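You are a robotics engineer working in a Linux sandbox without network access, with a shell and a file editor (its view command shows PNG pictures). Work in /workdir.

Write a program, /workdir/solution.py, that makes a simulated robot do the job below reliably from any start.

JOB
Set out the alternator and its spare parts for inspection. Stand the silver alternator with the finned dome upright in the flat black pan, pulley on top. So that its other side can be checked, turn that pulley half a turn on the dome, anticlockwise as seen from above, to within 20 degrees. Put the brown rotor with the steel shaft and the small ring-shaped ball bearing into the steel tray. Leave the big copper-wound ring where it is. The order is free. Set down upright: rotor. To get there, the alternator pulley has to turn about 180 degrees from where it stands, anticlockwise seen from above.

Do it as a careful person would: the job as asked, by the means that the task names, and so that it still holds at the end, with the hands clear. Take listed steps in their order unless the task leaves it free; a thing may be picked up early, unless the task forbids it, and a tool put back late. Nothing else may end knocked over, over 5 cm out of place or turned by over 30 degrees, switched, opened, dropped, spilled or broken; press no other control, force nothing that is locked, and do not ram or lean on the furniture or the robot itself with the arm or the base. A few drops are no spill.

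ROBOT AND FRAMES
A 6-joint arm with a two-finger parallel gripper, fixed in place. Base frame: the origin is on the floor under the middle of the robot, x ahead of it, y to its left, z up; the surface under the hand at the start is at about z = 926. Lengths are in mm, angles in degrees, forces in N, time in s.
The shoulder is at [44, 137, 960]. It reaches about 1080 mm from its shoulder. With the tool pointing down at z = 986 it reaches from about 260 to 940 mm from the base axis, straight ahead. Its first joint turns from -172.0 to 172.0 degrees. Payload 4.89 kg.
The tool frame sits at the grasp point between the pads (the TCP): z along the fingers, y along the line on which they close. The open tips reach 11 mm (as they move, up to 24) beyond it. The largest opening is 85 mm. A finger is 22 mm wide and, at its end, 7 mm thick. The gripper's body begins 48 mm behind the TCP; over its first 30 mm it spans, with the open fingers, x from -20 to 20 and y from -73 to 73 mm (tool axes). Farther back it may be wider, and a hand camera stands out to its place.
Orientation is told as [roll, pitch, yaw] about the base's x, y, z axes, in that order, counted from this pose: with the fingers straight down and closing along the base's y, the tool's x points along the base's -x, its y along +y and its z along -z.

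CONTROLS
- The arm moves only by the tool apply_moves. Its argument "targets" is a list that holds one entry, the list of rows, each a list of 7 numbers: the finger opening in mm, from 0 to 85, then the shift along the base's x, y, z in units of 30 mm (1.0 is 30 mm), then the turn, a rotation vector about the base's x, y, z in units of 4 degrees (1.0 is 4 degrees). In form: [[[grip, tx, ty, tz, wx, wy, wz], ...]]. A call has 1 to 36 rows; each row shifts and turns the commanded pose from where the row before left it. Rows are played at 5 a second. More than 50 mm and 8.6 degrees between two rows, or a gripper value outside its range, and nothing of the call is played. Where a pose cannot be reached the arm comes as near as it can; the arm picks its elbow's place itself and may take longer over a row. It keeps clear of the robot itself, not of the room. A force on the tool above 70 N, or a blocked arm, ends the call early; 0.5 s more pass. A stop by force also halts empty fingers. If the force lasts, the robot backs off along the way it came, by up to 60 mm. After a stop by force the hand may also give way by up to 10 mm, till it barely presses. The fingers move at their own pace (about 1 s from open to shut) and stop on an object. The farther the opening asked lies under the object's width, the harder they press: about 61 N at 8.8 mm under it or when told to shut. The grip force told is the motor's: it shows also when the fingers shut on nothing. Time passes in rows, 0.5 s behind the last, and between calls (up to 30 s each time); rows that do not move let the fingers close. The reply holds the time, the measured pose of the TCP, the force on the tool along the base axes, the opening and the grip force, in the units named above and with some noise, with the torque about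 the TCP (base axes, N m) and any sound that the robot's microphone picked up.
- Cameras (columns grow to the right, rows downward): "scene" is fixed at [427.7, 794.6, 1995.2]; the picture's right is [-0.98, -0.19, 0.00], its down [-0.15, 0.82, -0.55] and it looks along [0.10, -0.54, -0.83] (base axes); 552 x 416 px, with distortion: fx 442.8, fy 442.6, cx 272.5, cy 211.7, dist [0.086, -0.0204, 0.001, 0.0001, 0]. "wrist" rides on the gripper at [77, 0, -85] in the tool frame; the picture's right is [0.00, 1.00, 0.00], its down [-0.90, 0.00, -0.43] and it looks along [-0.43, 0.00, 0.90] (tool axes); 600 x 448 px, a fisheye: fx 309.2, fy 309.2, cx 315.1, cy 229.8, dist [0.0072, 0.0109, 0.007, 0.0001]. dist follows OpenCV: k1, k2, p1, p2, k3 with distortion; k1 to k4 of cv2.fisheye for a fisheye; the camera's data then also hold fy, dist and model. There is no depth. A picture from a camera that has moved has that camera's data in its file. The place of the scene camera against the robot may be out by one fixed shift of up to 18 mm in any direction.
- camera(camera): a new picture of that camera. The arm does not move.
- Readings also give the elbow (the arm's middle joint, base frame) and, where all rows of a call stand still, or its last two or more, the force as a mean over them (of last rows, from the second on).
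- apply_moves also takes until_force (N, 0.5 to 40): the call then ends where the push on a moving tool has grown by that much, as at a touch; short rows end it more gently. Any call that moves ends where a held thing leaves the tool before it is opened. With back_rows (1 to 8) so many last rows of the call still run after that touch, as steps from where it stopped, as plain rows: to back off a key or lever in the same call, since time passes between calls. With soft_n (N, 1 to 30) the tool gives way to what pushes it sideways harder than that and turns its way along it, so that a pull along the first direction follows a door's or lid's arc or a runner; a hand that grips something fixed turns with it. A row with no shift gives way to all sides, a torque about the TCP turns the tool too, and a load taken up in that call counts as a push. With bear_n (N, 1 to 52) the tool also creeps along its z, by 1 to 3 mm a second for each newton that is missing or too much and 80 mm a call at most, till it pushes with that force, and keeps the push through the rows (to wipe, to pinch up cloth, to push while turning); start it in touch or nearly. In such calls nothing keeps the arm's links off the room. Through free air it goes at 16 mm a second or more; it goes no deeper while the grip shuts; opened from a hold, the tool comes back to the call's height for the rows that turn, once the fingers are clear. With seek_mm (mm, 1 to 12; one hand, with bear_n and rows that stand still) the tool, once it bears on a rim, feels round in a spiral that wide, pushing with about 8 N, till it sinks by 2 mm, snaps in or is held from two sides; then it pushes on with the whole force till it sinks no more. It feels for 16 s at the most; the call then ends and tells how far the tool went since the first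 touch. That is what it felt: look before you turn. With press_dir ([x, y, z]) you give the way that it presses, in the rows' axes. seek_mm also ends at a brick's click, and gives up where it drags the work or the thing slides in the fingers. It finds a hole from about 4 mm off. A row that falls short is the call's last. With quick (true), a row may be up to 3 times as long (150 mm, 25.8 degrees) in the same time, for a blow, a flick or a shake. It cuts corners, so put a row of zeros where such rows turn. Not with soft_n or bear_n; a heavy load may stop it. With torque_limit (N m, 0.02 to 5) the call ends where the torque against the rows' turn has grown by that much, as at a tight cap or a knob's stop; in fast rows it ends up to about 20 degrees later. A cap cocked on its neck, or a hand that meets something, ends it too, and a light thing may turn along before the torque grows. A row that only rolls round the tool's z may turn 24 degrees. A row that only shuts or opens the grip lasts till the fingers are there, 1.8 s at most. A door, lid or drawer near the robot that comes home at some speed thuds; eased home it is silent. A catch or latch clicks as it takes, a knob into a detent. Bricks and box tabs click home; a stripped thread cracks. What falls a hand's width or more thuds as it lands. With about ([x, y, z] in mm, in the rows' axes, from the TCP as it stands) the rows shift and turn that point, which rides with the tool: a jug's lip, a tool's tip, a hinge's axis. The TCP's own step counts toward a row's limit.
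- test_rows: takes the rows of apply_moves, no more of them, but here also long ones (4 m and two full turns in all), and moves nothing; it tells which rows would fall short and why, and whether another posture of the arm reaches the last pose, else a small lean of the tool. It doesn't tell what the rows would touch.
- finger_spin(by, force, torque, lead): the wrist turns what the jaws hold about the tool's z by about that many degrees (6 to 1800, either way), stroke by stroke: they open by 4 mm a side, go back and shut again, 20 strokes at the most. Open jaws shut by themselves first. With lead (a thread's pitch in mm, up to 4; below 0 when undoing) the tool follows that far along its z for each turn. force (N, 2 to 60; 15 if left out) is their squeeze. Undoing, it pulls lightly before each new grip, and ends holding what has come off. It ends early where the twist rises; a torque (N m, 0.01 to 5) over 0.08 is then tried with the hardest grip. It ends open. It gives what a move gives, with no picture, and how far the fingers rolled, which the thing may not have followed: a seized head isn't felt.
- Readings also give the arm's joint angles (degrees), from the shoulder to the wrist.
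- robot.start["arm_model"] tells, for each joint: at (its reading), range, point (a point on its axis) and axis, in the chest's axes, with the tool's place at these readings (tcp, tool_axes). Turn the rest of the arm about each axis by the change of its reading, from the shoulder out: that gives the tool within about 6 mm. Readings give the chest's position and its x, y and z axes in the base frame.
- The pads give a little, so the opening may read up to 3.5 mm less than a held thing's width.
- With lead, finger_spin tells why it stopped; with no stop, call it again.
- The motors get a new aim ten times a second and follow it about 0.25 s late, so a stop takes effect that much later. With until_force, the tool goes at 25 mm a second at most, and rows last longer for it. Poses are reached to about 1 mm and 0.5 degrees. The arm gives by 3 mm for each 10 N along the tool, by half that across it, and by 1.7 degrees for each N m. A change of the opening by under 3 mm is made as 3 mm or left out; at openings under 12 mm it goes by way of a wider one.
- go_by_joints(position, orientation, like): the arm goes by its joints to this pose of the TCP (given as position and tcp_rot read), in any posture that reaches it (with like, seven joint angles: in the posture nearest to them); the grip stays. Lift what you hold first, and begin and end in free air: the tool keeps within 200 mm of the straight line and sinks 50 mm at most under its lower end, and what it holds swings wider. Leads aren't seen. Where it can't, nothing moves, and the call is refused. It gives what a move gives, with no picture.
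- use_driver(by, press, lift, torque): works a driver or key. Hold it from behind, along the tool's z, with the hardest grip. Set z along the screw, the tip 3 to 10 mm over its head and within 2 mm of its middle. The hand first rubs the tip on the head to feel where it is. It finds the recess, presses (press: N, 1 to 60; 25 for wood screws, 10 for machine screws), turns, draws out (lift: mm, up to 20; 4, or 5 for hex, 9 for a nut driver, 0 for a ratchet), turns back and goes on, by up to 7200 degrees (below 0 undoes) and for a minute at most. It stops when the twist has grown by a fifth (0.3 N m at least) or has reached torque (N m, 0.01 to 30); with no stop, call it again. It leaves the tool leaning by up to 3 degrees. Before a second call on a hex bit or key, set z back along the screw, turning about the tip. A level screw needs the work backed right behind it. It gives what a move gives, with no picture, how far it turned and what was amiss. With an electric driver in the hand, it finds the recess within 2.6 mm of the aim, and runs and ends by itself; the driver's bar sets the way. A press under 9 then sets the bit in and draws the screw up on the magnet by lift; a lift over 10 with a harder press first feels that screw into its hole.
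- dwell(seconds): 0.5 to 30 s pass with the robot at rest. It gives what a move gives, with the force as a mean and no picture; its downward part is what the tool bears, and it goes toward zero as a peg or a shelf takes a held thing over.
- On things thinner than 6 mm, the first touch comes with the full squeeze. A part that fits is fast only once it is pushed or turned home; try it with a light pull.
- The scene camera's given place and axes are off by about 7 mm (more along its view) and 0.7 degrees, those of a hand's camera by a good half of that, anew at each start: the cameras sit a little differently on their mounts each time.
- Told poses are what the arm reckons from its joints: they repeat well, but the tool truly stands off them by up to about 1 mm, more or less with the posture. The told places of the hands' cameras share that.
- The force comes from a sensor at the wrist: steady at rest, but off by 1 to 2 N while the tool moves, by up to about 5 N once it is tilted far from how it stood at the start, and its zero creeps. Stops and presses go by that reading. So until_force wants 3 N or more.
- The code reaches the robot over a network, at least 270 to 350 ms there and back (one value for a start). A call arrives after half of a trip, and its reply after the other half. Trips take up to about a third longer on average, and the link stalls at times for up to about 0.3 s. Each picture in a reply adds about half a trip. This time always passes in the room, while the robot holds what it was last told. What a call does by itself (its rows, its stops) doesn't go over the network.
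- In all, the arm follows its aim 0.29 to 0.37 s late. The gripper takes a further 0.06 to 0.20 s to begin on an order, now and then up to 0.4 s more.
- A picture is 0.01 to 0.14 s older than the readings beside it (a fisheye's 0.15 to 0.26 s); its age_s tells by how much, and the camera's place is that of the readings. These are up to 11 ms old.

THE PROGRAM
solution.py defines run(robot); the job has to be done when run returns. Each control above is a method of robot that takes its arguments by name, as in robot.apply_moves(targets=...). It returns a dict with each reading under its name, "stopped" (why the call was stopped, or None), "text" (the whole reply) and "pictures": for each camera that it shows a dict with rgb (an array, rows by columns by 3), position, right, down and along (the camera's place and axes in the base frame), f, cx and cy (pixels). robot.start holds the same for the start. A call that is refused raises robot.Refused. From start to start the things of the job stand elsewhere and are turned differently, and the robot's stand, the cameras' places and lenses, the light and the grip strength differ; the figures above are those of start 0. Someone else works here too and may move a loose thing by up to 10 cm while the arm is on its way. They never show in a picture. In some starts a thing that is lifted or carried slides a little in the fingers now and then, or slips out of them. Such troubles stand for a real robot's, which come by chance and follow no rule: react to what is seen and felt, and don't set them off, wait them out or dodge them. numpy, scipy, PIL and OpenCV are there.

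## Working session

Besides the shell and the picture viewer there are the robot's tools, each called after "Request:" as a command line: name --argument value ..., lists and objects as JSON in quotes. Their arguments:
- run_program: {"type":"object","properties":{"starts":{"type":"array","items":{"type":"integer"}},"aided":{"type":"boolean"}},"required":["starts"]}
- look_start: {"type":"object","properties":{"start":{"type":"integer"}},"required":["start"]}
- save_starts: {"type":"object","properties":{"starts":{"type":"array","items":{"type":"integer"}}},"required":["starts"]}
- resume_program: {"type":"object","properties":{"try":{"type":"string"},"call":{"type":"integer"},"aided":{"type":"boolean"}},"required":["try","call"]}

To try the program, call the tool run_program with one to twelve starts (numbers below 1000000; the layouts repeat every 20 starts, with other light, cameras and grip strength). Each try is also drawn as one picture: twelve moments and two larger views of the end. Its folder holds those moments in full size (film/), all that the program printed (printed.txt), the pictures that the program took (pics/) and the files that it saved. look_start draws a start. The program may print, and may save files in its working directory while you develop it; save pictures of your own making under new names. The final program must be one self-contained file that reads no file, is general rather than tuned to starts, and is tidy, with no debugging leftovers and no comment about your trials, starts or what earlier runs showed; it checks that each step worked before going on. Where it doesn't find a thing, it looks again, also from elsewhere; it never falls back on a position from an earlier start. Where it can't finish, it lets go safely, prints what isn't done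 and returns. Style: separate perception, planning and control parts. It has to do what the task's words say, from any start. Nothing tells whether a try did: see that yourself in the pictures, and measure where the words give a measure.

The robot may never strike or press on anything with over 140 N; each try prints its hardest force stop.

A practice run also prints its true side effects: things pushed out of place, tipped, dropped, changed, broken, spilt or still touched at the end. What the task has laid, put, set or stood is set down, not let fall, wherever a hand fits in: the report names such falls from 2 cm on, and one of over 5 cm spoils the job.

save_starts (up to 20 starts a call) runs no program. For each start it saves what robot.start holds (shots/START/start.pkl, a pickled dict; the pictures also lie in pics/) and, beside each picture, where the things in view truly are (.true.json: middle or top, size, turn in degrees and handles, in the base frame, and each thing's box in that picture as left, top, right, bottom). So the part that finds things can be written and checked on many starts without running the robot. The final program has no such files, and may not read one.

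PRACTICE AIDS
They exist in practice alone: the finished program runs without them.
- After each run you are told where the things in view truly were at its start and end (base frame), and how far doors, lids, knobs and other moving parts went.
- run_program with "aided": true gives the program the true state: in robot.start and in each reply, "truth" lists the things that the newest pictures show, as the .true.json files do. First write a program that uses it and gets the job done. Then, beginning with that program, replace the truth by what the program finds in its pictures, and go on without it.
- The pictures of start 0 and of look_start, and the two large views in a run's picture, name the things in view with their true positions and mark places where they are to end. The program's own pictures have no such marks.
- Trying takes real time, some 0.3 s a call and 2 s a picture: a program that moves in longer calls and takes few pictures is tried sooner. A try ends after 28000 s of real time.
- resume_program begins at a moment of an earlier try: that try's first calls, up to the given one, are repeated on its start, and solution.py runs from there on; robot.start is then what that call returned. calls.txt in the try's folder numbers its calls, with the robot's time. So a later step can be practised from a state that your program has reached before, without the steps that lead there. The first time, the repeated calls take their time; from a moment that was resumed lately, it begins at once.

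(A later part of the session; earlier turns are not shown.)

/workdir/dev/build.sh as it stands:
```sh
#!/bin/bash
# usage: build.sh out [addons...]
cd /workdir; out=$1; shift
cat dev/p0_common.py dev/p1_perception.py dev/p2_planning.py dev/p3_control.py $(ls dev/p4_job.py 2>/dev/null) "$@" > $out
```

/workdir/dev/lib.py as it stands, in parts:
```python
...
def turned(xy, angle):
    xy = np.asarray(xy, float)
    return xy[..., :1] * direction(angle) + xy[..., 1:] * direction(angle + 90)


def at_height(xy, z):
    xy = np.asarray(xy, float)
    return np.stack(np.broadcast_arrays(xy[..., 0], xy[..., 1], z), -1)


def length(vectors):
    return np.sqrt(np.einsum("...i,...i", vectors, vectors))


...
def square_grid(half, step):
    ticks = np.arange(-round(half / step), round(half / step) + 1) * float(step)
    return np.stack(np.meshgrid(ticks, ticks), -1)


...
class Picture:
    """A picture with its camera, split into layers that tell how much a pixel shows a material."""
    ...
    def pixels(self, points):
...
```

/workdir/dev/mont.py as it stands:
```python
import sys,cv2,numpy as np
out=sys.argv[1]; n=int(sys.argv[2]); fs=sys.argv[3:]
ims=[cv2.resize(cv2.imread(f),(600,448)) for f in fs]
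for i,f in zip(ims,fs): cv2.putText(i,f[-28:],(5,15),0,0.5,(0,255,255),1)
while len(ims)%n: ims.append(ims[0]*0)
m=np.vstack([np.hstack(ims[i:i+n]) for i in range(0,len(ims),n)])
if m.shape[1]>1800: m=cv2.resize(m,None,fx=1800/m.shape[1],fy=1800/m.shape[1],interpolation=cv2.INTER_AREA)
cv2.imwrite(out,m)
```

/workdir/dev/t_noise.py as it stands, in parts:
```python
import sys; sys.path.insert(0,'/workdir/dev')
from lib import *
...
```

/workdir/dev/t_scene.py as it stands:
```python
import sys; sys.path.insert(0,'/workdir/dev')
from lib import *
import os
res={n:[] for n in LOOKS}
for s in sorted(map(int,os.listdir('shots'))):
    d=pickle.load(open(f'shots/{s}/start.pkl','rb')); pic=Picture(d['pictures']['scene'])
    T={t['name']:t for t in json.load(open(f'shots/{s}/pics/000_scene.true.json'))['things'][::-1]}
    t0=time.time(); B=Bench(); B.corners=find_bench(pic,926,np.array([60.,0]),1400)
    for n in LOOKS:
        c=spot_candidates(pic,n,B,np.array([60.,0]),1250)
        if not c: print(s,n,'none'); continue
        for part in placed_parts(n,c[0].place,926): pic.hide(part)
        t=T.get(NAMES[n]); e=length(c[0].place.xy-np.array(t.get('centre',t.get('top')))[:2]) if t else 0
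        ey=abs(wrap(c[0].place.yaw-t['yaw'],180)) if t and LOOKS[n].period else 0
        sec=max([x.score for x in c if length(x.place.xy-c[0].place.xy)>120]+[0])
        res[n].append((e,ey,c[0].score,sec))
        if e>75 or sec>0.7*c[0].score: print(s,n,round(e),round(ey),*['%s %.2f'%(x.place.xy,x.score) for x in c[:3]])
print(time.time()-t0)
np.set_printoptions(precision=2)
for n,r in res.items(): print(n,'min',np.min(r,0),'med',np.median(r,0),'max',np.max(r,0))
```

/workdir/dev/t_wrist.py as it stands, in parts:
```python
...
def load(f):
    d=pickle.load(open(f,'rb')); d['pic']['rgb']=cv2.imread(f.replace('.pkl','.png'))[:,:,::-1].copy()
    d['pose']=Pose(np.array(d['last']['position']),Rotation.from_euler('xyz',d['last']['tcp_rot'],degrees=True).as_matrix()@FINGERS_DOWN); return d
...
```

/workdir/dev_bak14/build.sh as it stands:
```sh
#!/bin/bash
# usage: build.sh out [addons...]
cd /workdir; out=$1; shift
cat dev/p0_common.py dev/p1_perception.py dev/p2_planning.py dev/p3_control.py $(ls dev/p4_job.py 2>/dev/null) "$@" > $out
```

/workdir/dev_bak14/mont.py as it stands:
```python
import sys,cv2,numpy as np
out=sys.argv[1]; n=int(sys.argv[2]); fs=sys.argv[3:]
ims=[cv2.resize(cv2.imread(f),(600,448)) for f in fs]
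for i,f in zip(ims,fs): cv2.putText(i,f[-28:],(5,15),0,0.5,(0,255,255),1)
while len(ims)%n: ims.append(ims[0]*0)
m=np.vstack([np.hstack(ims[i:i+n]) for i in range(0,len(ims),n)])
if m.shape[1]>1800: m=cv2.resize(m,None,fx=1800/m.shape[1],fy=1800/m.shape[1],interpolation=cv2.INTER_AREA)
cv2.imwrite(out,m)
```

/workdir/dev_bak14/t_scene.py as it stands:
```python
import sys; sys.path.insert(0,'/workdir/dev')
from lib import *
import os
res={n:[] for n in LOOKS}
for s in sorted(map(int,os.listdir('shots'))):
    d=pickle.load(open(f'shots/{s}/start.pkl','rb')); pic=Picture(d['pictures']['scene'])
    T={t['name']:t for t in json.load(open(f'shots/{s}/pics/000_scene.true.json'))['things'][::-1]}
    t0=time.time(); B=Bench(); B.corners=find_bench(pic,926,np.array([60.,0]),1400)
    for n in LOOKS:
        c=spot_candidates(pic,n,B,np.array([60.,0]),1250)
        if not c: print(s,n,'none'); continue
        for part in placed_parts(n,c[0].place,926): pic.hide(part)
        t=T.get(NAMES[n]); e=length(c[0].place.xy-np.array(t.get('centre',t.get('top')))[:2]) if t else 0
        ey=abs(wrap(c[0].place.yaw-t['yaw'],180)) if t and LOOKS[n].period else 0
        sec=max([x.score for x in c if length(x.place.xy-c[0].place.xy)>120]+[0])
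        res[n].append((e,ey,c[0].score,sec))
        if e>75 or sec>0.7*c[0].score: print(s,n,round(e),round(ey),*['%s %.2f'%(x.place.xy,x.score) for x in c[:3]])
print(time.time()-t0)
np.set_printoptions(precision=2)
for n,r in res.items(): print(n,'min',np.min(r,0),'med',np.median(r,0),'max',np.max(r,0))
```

```bash
cd /workdir; L=runs/016_start209/log.txt; grep -n "TRUE stator\|TRUE relay" $L | head; n=$(grep -n "PRINT Setback" $L | head -1 | cut -d: -f1); sed -n "$((n-16)),$((n+50))p" $L | cut -c1-220
```

```text
9:      TRUE stator winding [783.0, -406.0, 962.0, -137.0, 0, 0]
10:      TRUE relay [749.0, -281.0, 947.0, -117.0, 0, 0]
   >> transfer ('rotor', (Grasp(xy=array([ 742.1, -684.3]), heading=np.float64(-39.375), lean=np.int64(24)), np.float64(33.779632759529605)), None)
68 apply 25  t 180.2 [704.8, -639.5, 1110.4] [0.5, -21.7, -49.6] F [0.4, -0.4, -0.6] T [0.05, 0.01, -0.01] w 85.2 0.0  
69 apply 25  t 186.1 [720.1, -666.4, 1075.1] [0.2, 23.8, 140.9] F [0.3, -0.2, 0.1] T [0.04, 0.04, -0.03] w 85.2 0.1  
70 apply 3  t 187.7 [720.1, -666.4, 1075.4] [0.2, 23.8, 141.0] F [0.63, -0.01, 0.02] T [0.03, 0.06, -0.05] w 85.2 0.0  
71 camera {'camera': 'wrist'}
72 apply 15 {'until_force': 10} t 192.4 [743.2, -683.9, 1010.8] [-0.1, 24.2, 140.4] F [0.6, -0.5, 0.2] T [0.06, 0.07, -0.01] w 80.4 0.1  
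73 apply 3  t 194.7 [742.7, -684.3, 1010.5] [-0.1, 24.1, 140.4] F [0.49, -0.13, 0.23] T [-0.1, 0.16, -0.12] w 50.0 49.9  
   >> take_hold ('rotor', Grasp(xy=array([ 742.2, -684.1]), heading=np.float64(-39.375), lean=np.int64(24)))
74 apply 7  t 198.0 [742.9, -684.7, 1030.9] [-0.1, 24.1, 140.4] F [0.6, 0.1, -16.7] T [-0.01, 0.05, -0.05] w 50.0 50.2  
      TRUE alternator rotor [742.0, -684.0, 996.0, 51.0, 0, 0]
75 apply 3  t 199.5 [742.9, -684.7, 1030.8] [-0.1, 24.1, 140.4] F [0.67, -0.01, -16.65] T [0.02, 0.08, -0.05] w 50.0 49.4  
76 apply 5  t 201.5 [743.1, -684.2, 1054.6] [-0.1, 24.1, 140.4] F [0.2, -0.1, -17.0] T [0.01, 0.01, -0.04] w 50.0 49.7  
      TRUE alternator rotor [742.0, -684.0, 1020.0, 51.0, 0, 0]
77 apply 24  t 204.3 [654.3, -518.4, 1077.9] [0.1, 24.0, 147.4] F [0.6, -0.1, 0.3] T [0.05, 0.1, -0.03] w 1.2 0.9 stopped in row 10: the held thing left the tool; the commanded pose is now the measured one 
      TRUE alternator rotor [710.0, -541.0, 982.0, 53.0, 36, 0]
78 apply 3  t 206.7 [654.1, -518.3, 1077.2] [0.1, 23.9, 147.4] F [0.34, -0.17, 0.18] T [0.05, 0.01, 0.0] w 0.0 36.4  
PRINT Setback in putting the rotor into the tray: the rotor slipped out of the fingers.
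79 apply 3  t 209.2 [654.1, -518.3, 1077.2] [0.1, 23.9, 147.4] F [0.11, -0.22, 0.41] T [0.05, 0.0, 0.0] w 80.1 0.0  
80 apply 7  t 211.6 [630.1, -503.3, 1141.0] [0.1, 24.0, 147.4] F [0.5, 0.1, -0.4] T [0.0, 0.05, -0.05] w 80.1 0.1  
81 apply 11  t 214.7 [523.2, -187.2, 1203.8] [0.1, 10.3, 160.1] F [0.4, 0.2, 0.4] T [0.0, 0.04, -0.03] w 84.8 0.0  
82 apply 3  t 216.3 [523.4, -187.5, 1203.8] [0.1, 10.2, 160.1] F [0.42, -0.08, 0.36] T [0.03, 0.01, -0.01] w 84.8 0.0  
83 camera {'camera': 'wrist'}
   >> study ('tray', True, (array([ 580.9, -207.6]), 40.3, 'ERR', array([0.9, 0.4])), 71, 0.0)
84 apply 10  t 220.0 [607.1, -479.3, 1159.6] [-0.2, 9.9, 139.9] F [0.1, -0.1, 0.5] T [0.05, 0.04, 0.01] w 84.8 0.1  
85 apply 3  t 221.6 [607.2, -479.1, 1159.5] [-0.1, 9.9, 140.0] F [0.16, 0.04, 0.18] T [0.04, 0.0, 0.0] w 84.8 0.0  
86 camera {'camera': 'wrist'}
   >> study ('rotor', True, (array([ 704.9, -549.6]), -123.8, 'ERR', array([-5.1, -9.6])), 73, 0.0)
87 apply 5  t 224.3 [658.5, -510.4, 1158.9] [-0.1, 9.8, 140.0] F [-0.1, 0.0, 0.0] T [-0.01, -0.03, -0.01] w 84.8 0.1  
88 apply 3  t 225.8 [658.3, -510.3, 1158.9] [-0.1, 9.9, 140.0] F [-0.14, 0.04, -0.02] T [-0.03, -0.06, -0.01] w 84.8 0.0  
89 camera {'camera': 'wrist'}
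   >> study ('rotor', True, (array([ 704.3, -552.6]), -133.1, 'ERR', array([ -5.7, -12.6])), 78, 0.0)
   >> transfer ('rotor', (Grasp(xy=array([ 704.3, -552.6]), heading=np.float64(-223.125), lean=np.int64(-2)), np.float64(7.1949394226295045)), None)
   >> transfer ('rotor', (Grasp(xy=array([ 704.3, -552.6]), heading=np.float64(-223.125), lean=np.int64(-2)), np.float64(7.1949394226295045)), None)
90 apply 26  t 232.9 [703.0, -551.1, 1080.0] [0.0, -1.8, -43.4] F [-0.2, 0.1, -0.1] T [-0.02, -0.05, 0.03] w 84.8 0.1  
91 apply 3  t 234.4 [703.0, -551.1, 1080.1] [0.0, -1.8, -43.4] F [-0.12, 0.15, 0.14] T [-0.03, -0.05, 0.03] w 84.8 0.0  
92 camera {'camera': 'wrist'}
PRINT Setback in putting the rotor into the tray: the rotor is not where it was measured.
93 apply 11  t 238.4 [633.6, -237.0, 1204.6] [0.0, 9.8, -29.8] F [-0.3, -0.3, -0.1] T [0.04, -0.07, 0.02] w 84.8 0.1  
94 apply 3  t 239.9 [633.7, -237.3, 1204.5] [0.0, 9.9, -29.8] F [-0.47, -0.49, -0.27] T [0.02, -0.08, 0.02] w 84.8 0.0  
95 camera {'camera': 'wrist'}
   >> study ('tray', True, (array([ 580.9, -207.6]), 40.3, 'ERR', array([0.9, 0.4])), 78, 0.0)
96 apply 21  t 245.8 [643.8, -563.3, 1158.6] [0.1, 9.7, -170.1] F [-0.5, 0.7, -0.1] T [-0.12, -0.04, 0.0] w 84.8 0.0  
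97 apply 3  t 247.3 [644.0, -563.1, 1158.8] [0.2, 9.7, -170.0] F [-0.4, 0.72, 0.21] T [-0.08, -0.05, 0.0] w 84.8 0.0  
98 camera {'camera': 'wrist'}
   >> study ('rotor', True, (array([ 699.9, -549.1]), -118.1, 'ERR', array([-10.1,  -9.1])), 78, 0.0)
   >> transfer ('rotor', (Grasp(xy=array([ 699.9, -549.1]), heading=np.float64(-28.125), lean=np.int64(2)), np.float64(4.345159342563505)), None)
   >> transfer ('rotor', (Grasp(xy=array([ 699.9, -549.1]), heading=np.float64(-28.125), lean=np.int64(2)), np.float64(4.345159342563505)), None)
99 apply 8  t 250.8 [698.1, -548.0, 1080.9] [-0.3, 2.2, 151.7] F [0.0, -0.2, -0.1] T [0.02, 0.0, 0.01] w 84.8 0.1  
100 apply 3  t 252.3 [698.0, -548.1, 1080.9] [-0.3, 2.2, 151.7] F [-0.2, -0.07, 0.28] T [0.02, 0.02, 0.01] w 84.8 0.0  
101 camera {'camera': 'wrist'}
PRINT Setback in putting the rotor into the tray: the rotor is not where it was measured.
102 apply 15  t 257.0 [282.0, -433.6, 1293.4] [0.3, 10.0, 120.3] F [0.5, -0.5, -0.6] T [0.08, 0.05, -0.03] w 84.8 0.0  
103 apply 3  t 258.5 [282.0, -433.9, 1293.4] [0.4, 9.9, 120.3] F [0.18, -0.49, -0.39] T [0.05, -0.04, -0.01] w 84.8 0.0  
104 camera {'camera': 'wrist'}
   >> study ('pan', True, (array([ 311.7, -486.2]), 43.1, 'ERR', array([-1.3,  0.8])), 78, 0.0)
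105 apply 13  t 262.7 [324.9, -822.3, 1189.8] [-0.2, 20.0, 110.0] F [-0.2, -0.9, -0.2] T [0.13, -0.04, 0.0] w 84.8 0.1  
106 apply 3  t 264.2 [325.0, -822.1, 1189.9] [-0.2, 20.0, 110.0] F [-0.15, -0.55, -0.13] T [0.1, -0.06, 0.0] w 84.8 0.0  
107 camera {'camera': 'wrist'}
   >> study ('alternator', True, (array([ 351.4, -897.8]), 67.0, 'ERR', array([0.4, 0.2])), 78, -1.1)
   >> transfer ('alternator', (Grasp(xy=array([ 351.4, -897.8]), heading=np.int64(-68), lean=np.int64(26)), np.float64(26.07792491558592)), None)
108 apply 5  t 266.9 [340.3, -869.5, 1146.1] [-0.1, 25.9, 111.6] F [0.3, -0.9, -0.6] T [0.11, 0.02, -0.03] w 84.8 0.0  
109 apply 3  t 268.5 [340.0, -869.5, 1146.0] [-0.1, 25.9, 111.6] F [0.27, -0.83, -0.55] T [0.12, -0.02, -0.02] w 84.8 0.0  
110 camera {'camera': 'wrist'}
111 apply 15 {'until_force': 10} t 273.0 [351.9, -898.8, 1083.2] [0.0, 26.3, 112.1] F [0.6, -0.9, -0.3] T [0.14, 0.03, -0.03] w 84.8 0.1  
112 apply 3  t 275.4 [351.6, -898.8, 1083.1] [0.1, 26.4, 112.2] F [0.63, -1.04, -0.05] T [0.39, 0.1, -0.08] w 58.0 49.4  
   >> take_hold ('alternator', Grasp(xy=array([ 351.4, -897.8]), heading=np.int64(-68), lean=np.int64(26)))
113 apply 9  t 278.1 [352.3, -900.2, 1109.0] [-0.1, 25.5, 112.1] F [0.9, -0.8, -46.9] T [0.04, 0.06, -0.06] w 58.0 49.1  
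```

```bash
cd /workdir && P=runs/016_start209; python dev/mont.py /tmp/m.png 3 $P/v071_wrist.png $P/v086_wrist.png $P/v089_wrist.png $P/v092_wrist.png $P/v098_wrist.png $P/v101_wrist.png; python - <<'E'
import pickle
d=pickle.load(open('/workdir/runs/016_start209/v092_wrist.pkl','rb')); print(d['truth']['alternator rotor'])
d=pickle.load(open('/workdir/runs/016_start209/v071_wrist.pkl','rb')); print(d['truth']['alternator rotor'])
E
```

```text
{'name': 'alternator rotor', 'centre': [710.0, -540.0, 982.0], 'size': [150.0, 89.0, 89.0], 'yaw': 53.0, 'tilt': 36, 'foot_top_z': [902.0, 1062.0]}
{'name': 'alternator rotor', 'centre': [742.0, -684.0, 975.0], 'size': [150.0, 89.0, 89.0], 'yaw': 51.0, 'tilt': 0, 'foot_top_z': [931.0, 1020.0]}
```

View /tmp/m.png

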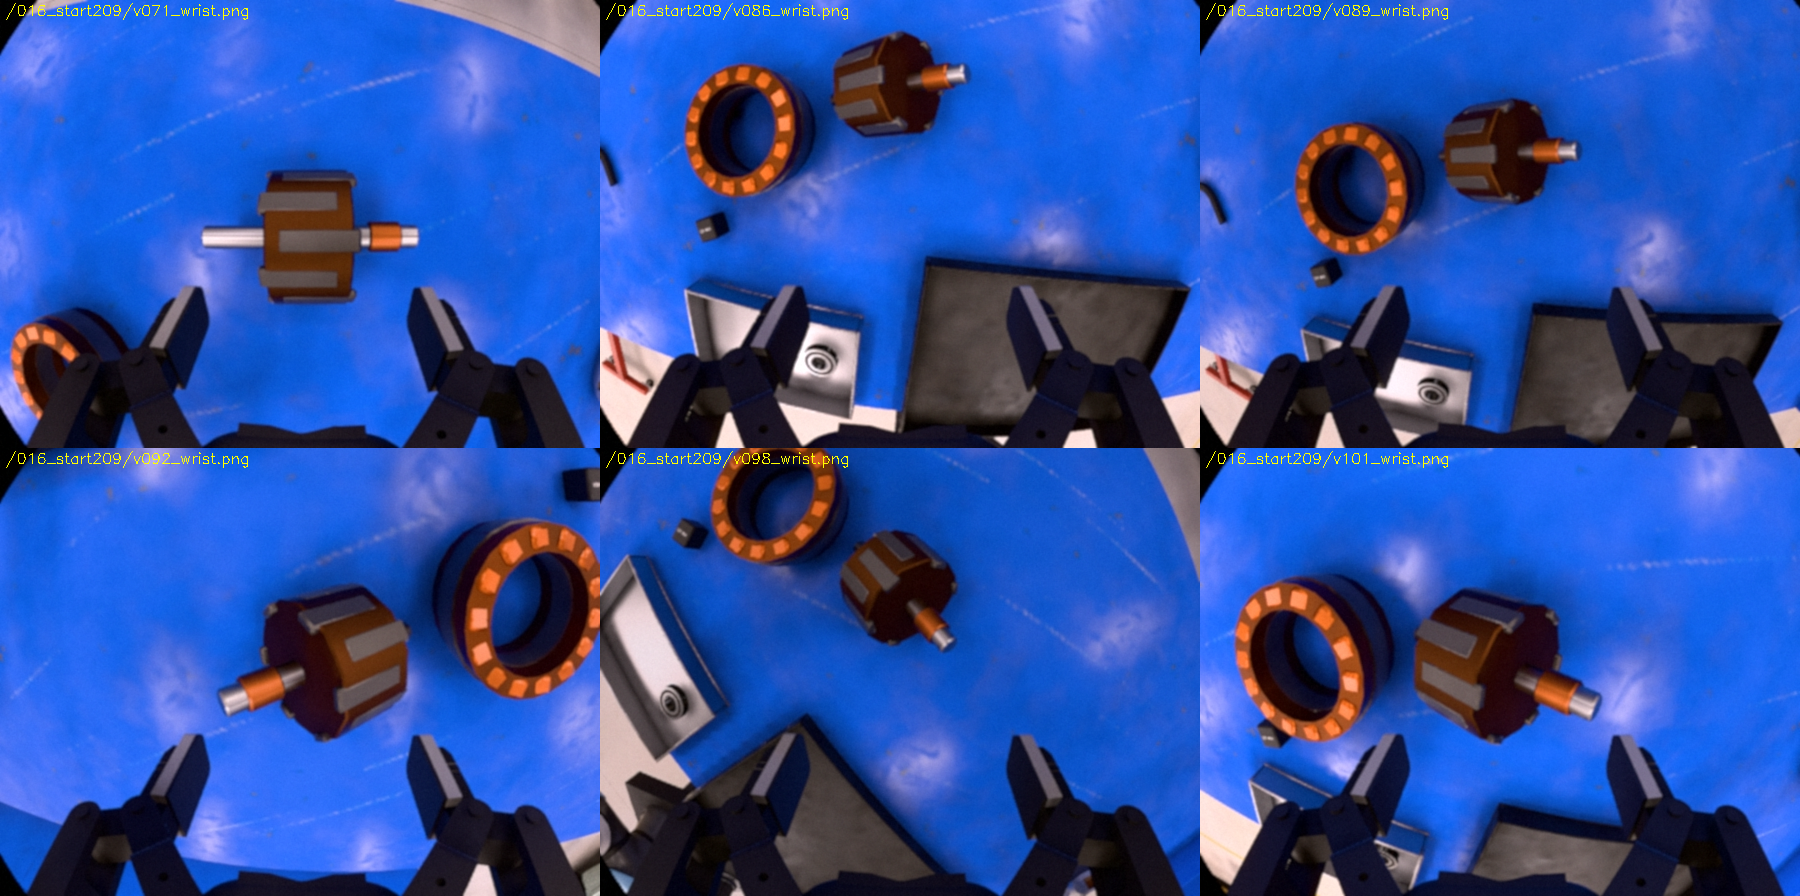

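```bash
cd /workdir && cp dev/good_v1.py solution.py; python dev/t_scene.py 2>&1 | tail -30
```

```text
2 alternator 783 47 [ 245.1 1146.8] 0.17 [320.4 718.3] 0.13 [372.7  59.6] 0.08
10 bearing 143 0 [738.4  35.6] 0.08 [ 376.3 -660. ] 0.04 [ 527.8 -750.7] 0.02
12 bearing 399 0 [1011.5   17.8] 0.05 [1036.4   35.6] 0.05 [937.2 354.8] 0.04
20 alternator 18 7 [384.7 341.3] 0.17 [  461.5 -1088.7] 0.14 [  464.3 -1084.7] 0.12
42 bearing 795 0 [  479.6 -1101.3] 0.26 [ 772.8 -515.9] 0.03 [1118.7 -460.2] 0.02
47 bearing 773 0 [1090.  -541.8] 0.12 [1083.  -602.9] 0.09 [856.2  49.8] 0.06
62 bearing 609 0 [261.4 189. ] 0.16 [ 629.3 -822.1] 0.11 [ 689.5 -999.5] 0.09
82 alternator 340 88 [394.3 722.6] 0.14 [432.8 366.8] 0.10 [355.1 543.9] 0.06
88 tray 734 76 [ 255.4 -523.2] 0.06 [ 258.4 -274.1] 0.06 [ 254.7 -660.5] 0.06
142 alternator 389 84 [332.  763.1] 0.18 [ 353.7 1104.7] 0.14 [ 384.8 -473. ] 0.11
148 bearing 23 0 [ 391.3 -184.2] 0.16 [  315.7 -1061.5] 0.13 [ 926.4 -841.5] 0.05
162 alternator 851 54 [ 223.6 1211.6] 0.15 [308.7 734.1] 0.15 [308.6 734.3] 0.15
165 bearing 13 0 [ 619.8 -382. ] 0.35 [ 342.1 -533.1] 0.34 [ 389.9 -715. ] 0.10
168 bearing 441 0 [ 799.5 -374.3] 0.04 [1227.5  478.2] 0.03 [ 798.4 -543.1] 0.03
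180 tray 1089 71 [219.6 660.4] 0.06 [ 312.1 -245.1] 0.06 [ 316.7 -289.3] 0.06
200 tray 1077 73 [245.6 669. ] 0.07 [250.7 579.7] 0.06 [ 325.2 -327.2] 0.06
200 alternator 657 35 [965.   39.5] 0.09 [ 490.7 -959.5] 0.06 [ 408.4 -453.9] 0.02
200 bearing 35 0 [ 731.  -145.7] 0.17 [428.1 392.8] 0.16 [ 731.5 -101.8] 0.11
1.799821376800537
stator min [0.   0.   0.33 0.  ] med [0.   0.   0.71 0.02] max [40.34  0.    0.91  0.08]
pan min [1.62 0.06 0.3  0.01] med [15.21  0.47  0.52  0.06] max [44.97  1.75  0.93  0.18]
tray min [2.3  0.   0.06 0.05] med [15.37  0.81  0.56  0.08] max [1088.81   76.      0.96    0.42]
alternator min [1.12 0.12 0.09 0.02] med [20.53  3.75  0.65  0.07] max [850.89  88.5    0.96   0.25]
rotor min [1.88 0.   0.05 0.  ] med [16.76  1.25  0.3   0.  ] max [47.17 15.5   0.74  0.06]
bearing min [1.33 0.   0.04 0.02] med [19.66  0.    0.5   0.06] max [794.82   0.     1.44   0.34]
```

```bash
cd /workdir && cat dev/scen.py dev/scen1.py; for f in $(grep -l "slipped out" runs/*/log.txt); do echo "== $f"; grep -B4 "PRINT.*slipped out" $f | grep "TRUE\|PRINT" | cut -c1-120; done 2>&1 | head -120
```

```text
# ---- scenarios (development only)
LAY = {(390,358):0,(461,-856):1,(417,383):2,(399,-810):3,(446,-912):4,(441,318):5,(510,-862):6,(665,-675):7}
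def layout_id(spy):
    c = spy.T['alternator']['centre'][:2]
    return min(ALTS, key=lambda s: length(np.subtract(ALTS[s], c)))
def push_rotor(job, r, rel):
    job.scout.locate('rotor'); P = job.planner; p = job.bench.places['rotor']; b = P.kinematics.base[:2]
    out = bearing_of(p.xy - b); h = out + wrap(p.yaw - out, 180); sh = np.linspace(0, 1, 21)
    g = Grasp(p.xy + sh[:, None] * (b + r * direction(out) - p.xy), h + sh * (out + rel - h), 40)
    job.take_hold('shaft', Grasp(g.xy[0], g.heading[0], g.lean), squeeze=9)
    job.arm.follow(P.grasp_pose('shaft', g, job.bench.height), speed=25, spin=12, until_force=30)
    job.withdraw(60); job.bench.places['rotor'] = Place(g.xy[-1], g.heading[-1])
def let_fall(job, name, inside):
    def deliver(grasp):
        if job.held != name: return Job.deliver(job, grasp)
        P = job.planner; goal = P.drop(name, grasp)[0]; path = P.carry(name, grasp, goal); c = DESTINATION[name]
        off = grasp.xy - path.position[0, :2]
        k = np.argmax(outline_distance(SHAPES[c][0], job.bench.places[c], path.position[:, :2] + off) < -inside) + 1
        job.arm.move(Pose(path.position[0], path.axes[0]), speed=60)
        job.arm.follow(Pose(path.position[:k], path.axes[:k]), speed=110)
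        job.arm.set_fingers(85); job.arm.width = 0
        del job.deliver
        raise Setback('TEST FALL')
    job.deliver = deliver
def scenario_work(self):
    spy = self.arm.robot; what, *args = SCEN[layout_id(spy)]
    print('SCENARIO', what, args)
    self.scout.survey()
    if what == 'far': push_rotor(self, *args); steps = ['rotor']
    if what == 'middle':
        P = self.planner
        def drop(name, pick):
            g, c = Planner.drop(P, name, pick)
            return (g._replace(xy=self.bench.places['tray'].xy + args[0]) if g else g), c
        P.drop = drop; self.attempt('bearing')
        if not self.is_done('bearing'): self.attempt('bearing')
        del P.drop; steps = ['rotor']
    if what == 'fall':
        let_fall(self, *args); steps = {'rotor': ['bearing', 'rotor'], 'bearing': ['bearing'], 'alternator': ['alternator', 'pulley']}[args[0]]
    for step, _ in product(steps, range(6)):
        if not self.is_done(step): self.attempt(step)
Job.work = scenario_work
ALTS = {0: [390.0, 358.0], 2: [417.0, 383.0], 5: [441.0, 318.0], 1: [461.0, -856.0], 3: [399.0, -810.0], 4: [446.0, -912.0], 6: [510.0, -862.0], 7: [665.0, -675.0], 10: [931.0, -578.0], 12: [684.0, -838.0], 14: [613.0, -798.0], 17: [345.0, -871.0], 19: [586.0, -852.0], 11: [448.0, -760.0], 13: [484.0, -765.0], 15: [104.0, -958.0], 16: [558.0, -845.0], 18: [646.0, -810.0], 8: [480.0, 565.0], 9: [351.0, -898.0]}
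SCEN = {4:('far',1040,-14), 14:('far',1010,-14), 1:('fall','rotor',-15), 7:('fall','alternator',20), 3:('fall','rotor',15), 6:('fall','alternator',-25), 9:('fall','bearing',6), 11:('fall','bearing',-5), 19:('fall','rotor',45)}
== runs/010_start1/log.txt
      TRUE alternator [463.0, -859.0, 992.0, 166.0, 0, 0]
      TRUE alternator pulley [463.0, -859.0, 1071.0, 0, 0, -1.0]
PRINT Setback in standing the alternator in the pan: the alternator slipped out of the fingers.
== runs/010_start12/log.txt
      TRUE ball bearing [561.0, -200.0, 937.0, -48.0, 180, 0]
PRINT Setback in putting the bearing into the tray: the bearing slipped out of the fingers.
== runs/011_start13/log.txt
      TRUE ball bearing [629.0, -318.0, 941.0, 129.0, 0, 0]
PRINT Setback in putting the bearing into the tray: the bearing slipped out of the fingers.
== runs/011_start16/log.txt
      TRUE alternator [565.0, -850.0, 992.0, 102.0, 0, 0]
      TRUE alternator pulley [565.0, -850.0, 1072.0, 0, 0, 8.4]
PRINT Setback in standing the alternator in the pan: the alternator slipped out of the fingers.
      TRUE alternator [572.0, -855.0, 992.0, 98.0, 0, 0]
      TRUE alternator pulley [572.0, -855.0, 1072.0, 0, 0, 16.4]
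PRINT Setback in standing the alternator in the pan: the alternator slipped out of the fingers.
== runs/011_start8/log.txt
      TRUE alternator rotor [417.0, 131.0, 975.0, 63.0, 0, 0]
PRINT Setback in putting the rotor into the tray: the rotor slipped out of the fingers.
== runs/012_start1/log.txt
      TRUE alternator rotor [705.0, -670.0, 1025.0, 43.0, 0, 0]
      TRUE alternator rotor [676.0, -673.0, 972.0, 42.0, 0, 0]
PRINT Setback in putting the rotor into the tray: the rotor slipped out of the fingers.
      TRUE alternator rotor [676.0, -672.0, 1022.0, 42.0, 1, 0]
      TRUE alternator rotor [673.0, -656.0, 972.0, 42.0, 0, 0]
PRINT Setback in putting the rotor into the tray: the rotor slipped out of the fingers.
== runs/012_start6/log.txt
      TRUE alternator [409.0, -639.0, 1005.0, -27.0, 18, 0]
      TRUE drip pan [338.0, -445.0, 928.0, 42.0, 0, 0]
      TRUE alternator pulley [425.0, -657.0, 1080.0, 0, 0, -8.5]
PRINT Setback in standing the alternator in the pan: the alternator slipped out of the fingers.
== runs/012_start7/log.txt
      TRUE alternator [409.0, -471.0, 1010.0, -117.0, 17, 0]
      TRUE drip pan [364.0, -362.0, 930.0, -119.0, 0, 0]
      TRUE alternator pulley [389.0, -460.0, 1085.0, 0, 0, -2.0]
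PRINT Setback in standing the alternator in the pan: the alternator slipped out of the fingers.
== runs/013_start1/log.txt
      TRUE alternator rotor [434.0, -423.0, 972.0, 176.0, 180, 0]
      TRUE tray far [560.0, -206.0, 932.0, -50.0, 0, 0]
      TRUE ball bearing [515.0, -155.0, 938.0, -152.0, 0, 0]
      TRUE steel parts tray [560.0, -206.0, 948.0, -50.0, 0, 0]
PRINT Setback in putting the rotor into the tray: the rotor slipped out of the fingers.
== runs/013_start11/log.txt
      TRUE ball bearing [893.0, -215.0, 1003.0, 178.0, 1, 0]
      TRUE ball bearing [771.0, -227.0, 946.0, 179.0, 0, 0]
PRINT Setback in putting the bearing into the tray: the bearing slipped out of the fingers.
== runs/013_start19/log.txt
      TRUE alternator rotor [593.0, -223.0, 1038.0, -150.0, 1, 0]
      TRUE alternator rotor [593.0, -223.0, 977.0, -151.0, 0, 0]
PRINT Setback in putting the rotor into the tray: the rotor slipped out of the fingers.
== runs/013_start3/log.txt
      TRUE alternator rotor [430.0, -324.0, 983.0, 5.0, 90, 0]
      TRUE tray far [425.0, -302.0, 932.0, -84.0, 0, 0]
      TRUE ball bearing [416.0, -234.0, 939.0, -121.0, 0, 0]
      TRUE steel parts tray [425.0, -302.0, 948.0, -84.0, 0, 0]
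PRINT Setback in putting the rotor into the tray: the rotor slipped out of the fingers.
== runs/013_start6/log.txt
      TRUE alternator [401.0, -643.0, 1003.0, -25.0, 16, 0]
      TRUE drip pan [327.0, -438.0, 928.0, 41.0, 0, 0]
      TRUE alternator pulley [415.0, -659.0, 1079.0, 0, 0, -6.4]
PRINT Setback in standing the alternator in the pan: the alternator slipped out of the fingers.
== runs/013_start7/log.txt
      TRUE alternator [440.0, -408.0, 1009.0, -96.0, 16, 0]
      TRUE drip pan [371.0, -351.0, 930.0, -116.0, 0, 0]
      TRUE alternator pulley [421.0, -398.0, 1085.0, 0, 0, -0.7]
PRINT Setback in standing the alternator in the pan: the alternator slipped out of the fingers.
== runs/013_start9/log.txt
      TRUE ball bearing [569.0, -309.0, 994.0, -173.0, 0, 0]
      TRUE ball bearing [563.0, -302.0, 959.0, -140.0, 90, 0]
PRINT Setback in putting the bearing into the tray: the bearing slipped out of the fingers.
== runs/014_start123/log.txt
      TRUE ball bearing [800.0, -496.0, 991.0, -108.0, 0, 0]
      TRUE ball bearing [537.0, -362.0, 935.0, -112.0, 0, 0]
PRINT Setback in putting the bearing into the tray: the bearing slipped out of the fingers.
== runs/014_start132/log.txt
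      TRUE ball bearing [737.0, -272.0, 933.0, 155.0, 0, 0]
PRINT Setback in putting the bearing into the tray: the bearing slipped out of the fingers.
== runs/014_start134/log.txt
      TRUE ball bearing [1064.0, -385.0, 951.0, -121.0, 0, 0]
      TRUE ball bearing [937.0, -251.0, 929.0, -111.0, 0, 0]
PRINT Setback in putting the bearing into the tray: the bearing slipped out of the fingers.
      TRUE alternator [618.0, -804.0, 986.0, -88.0, 0, 0]
      TRUE alternator pulley [618.0, -804.0, 1065.0, 0, 0, -2.7]
PRINT Setback in standing the alternator in the pan: the alternator slipped out of the fingers.
== runs/016_start205/log.txt
      TRUE alternator [435.0, 319.0, 991.0, -169.0, 0, 0]
      TRUE alternator pulley [435.0, 319.0, 1071.0, 0, 0, 1.1]
PRINT Setback in standing the alternator in the pan: the alternator slipped out of the fingers.
== runs/016_start208/log.txt
      TRUE ball bearing [409.0, -169.0, 993.0, 56.0, 1, 0]
      TRUE ball bearing [575.0, -197.0, 937.0, 81.0, 0, 0]
PRINT Setback in putting the bearing into the tray: the bearing slipped out of the fingers.
== runs/016_start209/log.txt
      TRUE alternator rotor [742.0, -684.0, 1020.0, 51.0, 0, 0]
      TRUE alternator rotor [710.0, -541.0, 982.0, 53.0, 36, 0]
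PRINT Setback in putting the rotor into the tray: the rotor slipped out of the fingers.
```

```bash
cd /workdir && dev/build.sh dev/lib.py dev/dbg.py && cat > dev/t_claw.py <<'E'
import sys,glob; sys.path.insert(0,'/workdir/dev')
from lib import *
tiles=[]
for run in sys.argv[1:]:
    for f in sorted(glob.glob(run+'/v*_wrist.pkl')):
        d=pickle.load(open(f,'rb')); t=d['truth'].get('alternator rotor')
        if not t or d['last']['width']<80: continue
        p=d['pic']; p['rgb']=cv2.imread(f[:-3]+'png')[:,:,::-1]; pic=Picture(p); c=np.array(t['centre'])
        s=pic.position-c
        if length(s[:2])>0.45*s[2] or s[2]>340: continue
        g=square_grid(90,0.6); pts=at_height(c[:2]+turned(g,t['yaw']),c[2]+20)
        im=cv2.remap(np.ascontiguousarray(p['rgb'][:,:,::-1]),np.float32(pic.pixels(pts)),None,cv2.INTER_CUBIC)
        cv2.putText(im,f[5:-10]+' t%d z%d'%(t['tilt'],c[2]),(3,12),0,0.42,(0,255,255),1); tiles.append(im)
while len(tiles)%6: tiles.append(tiles[0]*0)
cv2.imwrite('/tmp/m.png',np.vstack([np.hstack(tiles[i:i+6]) for i in range(0,len(tiles),6)]))
E
python dev/t_claw.py runs/013_start1 runs/013_start3; grep "TRUE alternator rotor" runs/013_start1/log.txt runs/013_start3/log.txt
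```

```text
runs/013_start1/log.txt:      TRUE alternator rotor [704.0, -670.0, 972.0, 43.0, 0, 0]
runs/013_start1/log.txt:      TRUE alternator rotor [705.0, -670.0, 992.0, 43.0, 0, 0]
runs/013_start1/log.txt:      TRUE alternator rotor [705.0, -670.0, 1028.0, 43.0, 0, 0]
runs/013_start1/log.txt:      TRUE alternator rotor [535.0, -329.0, 1036.0, 87.0, 1, 0]
runs/013_start1/log.txt:      TRUE alternator rotor [434.0, -423.0, 972.0, 176.0, 180, 0]
runs/013_start1/log.txt:      TRUE alternator rotor [434.0, -423.0, 991.0, 176.0, 180, 0]
runs/013_start1/log.txt:      TRUE alternator rotor [434.0, -423.0, 1038.0, 176.0, 179, 0]
runs/013_start1/log.txt:      TRUE alternator rotor [569.0, -218.0, 1037.0, 161.0, 180, 0]
runs/013_start1/log.txt:      TRUE alternator rotor [568.0, -218.0, 976.0, 161.0, 180, 0]
runs/013_start3/log.txt:      TRUE alternator rotor [589.0, -719.0, 973.0, -5.0, 0, 0]
runs/013_start3/log.txt:      TRUE alternator rotor [588.0, -718.0, 992.0, -4.0, 0, 0]
runs/013_start3/log.txt:      TRUE alternator rotor [589.0, -719.0, 1034.0, -4.0, 0, 0]
runs/013_start3/log.txt:      TRUE alternator rotor [431.0, -392.0, 1037.0, -46.0, 0, 0]
runs/013_start3/log.txt:      TRUE alternator rotor [430.0, -324.0, 983.0, 5.0, 90, 0]
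runs/013_start3/log.txt:      TRUE alternator rotor [431.0, -324.0, 983.0, 3.0, 90, 0]
runs/013_start3/log.txt:      TRUE alternator rotor [469.0, -324.0, 978.0, 4.0, 89, 0]
runs/013_start3/log.txt:      TRUE alternator rotor [473.0, -320.0, 977.0, 4.0, 90, 0]
runs/013_start3/log.txt:      TRUE alternator rotor [474.0, -320.0, 996.0, 5.0, 90, 0]
runs/013_start3/log.txt:      TRUE alternator rotor [474.0, -320.0, 1038.0, 5.0, 90, 0]
runs/013_start3/log.txt:      TRUE alternator rotor [426.0, -308.0, 1038.0, -64.0, 90, 0]
runs/013_start3/log.txt:      TRUE alternator rotor [426.0, -307.0, 977.0, -64.0, 90, 0]
```

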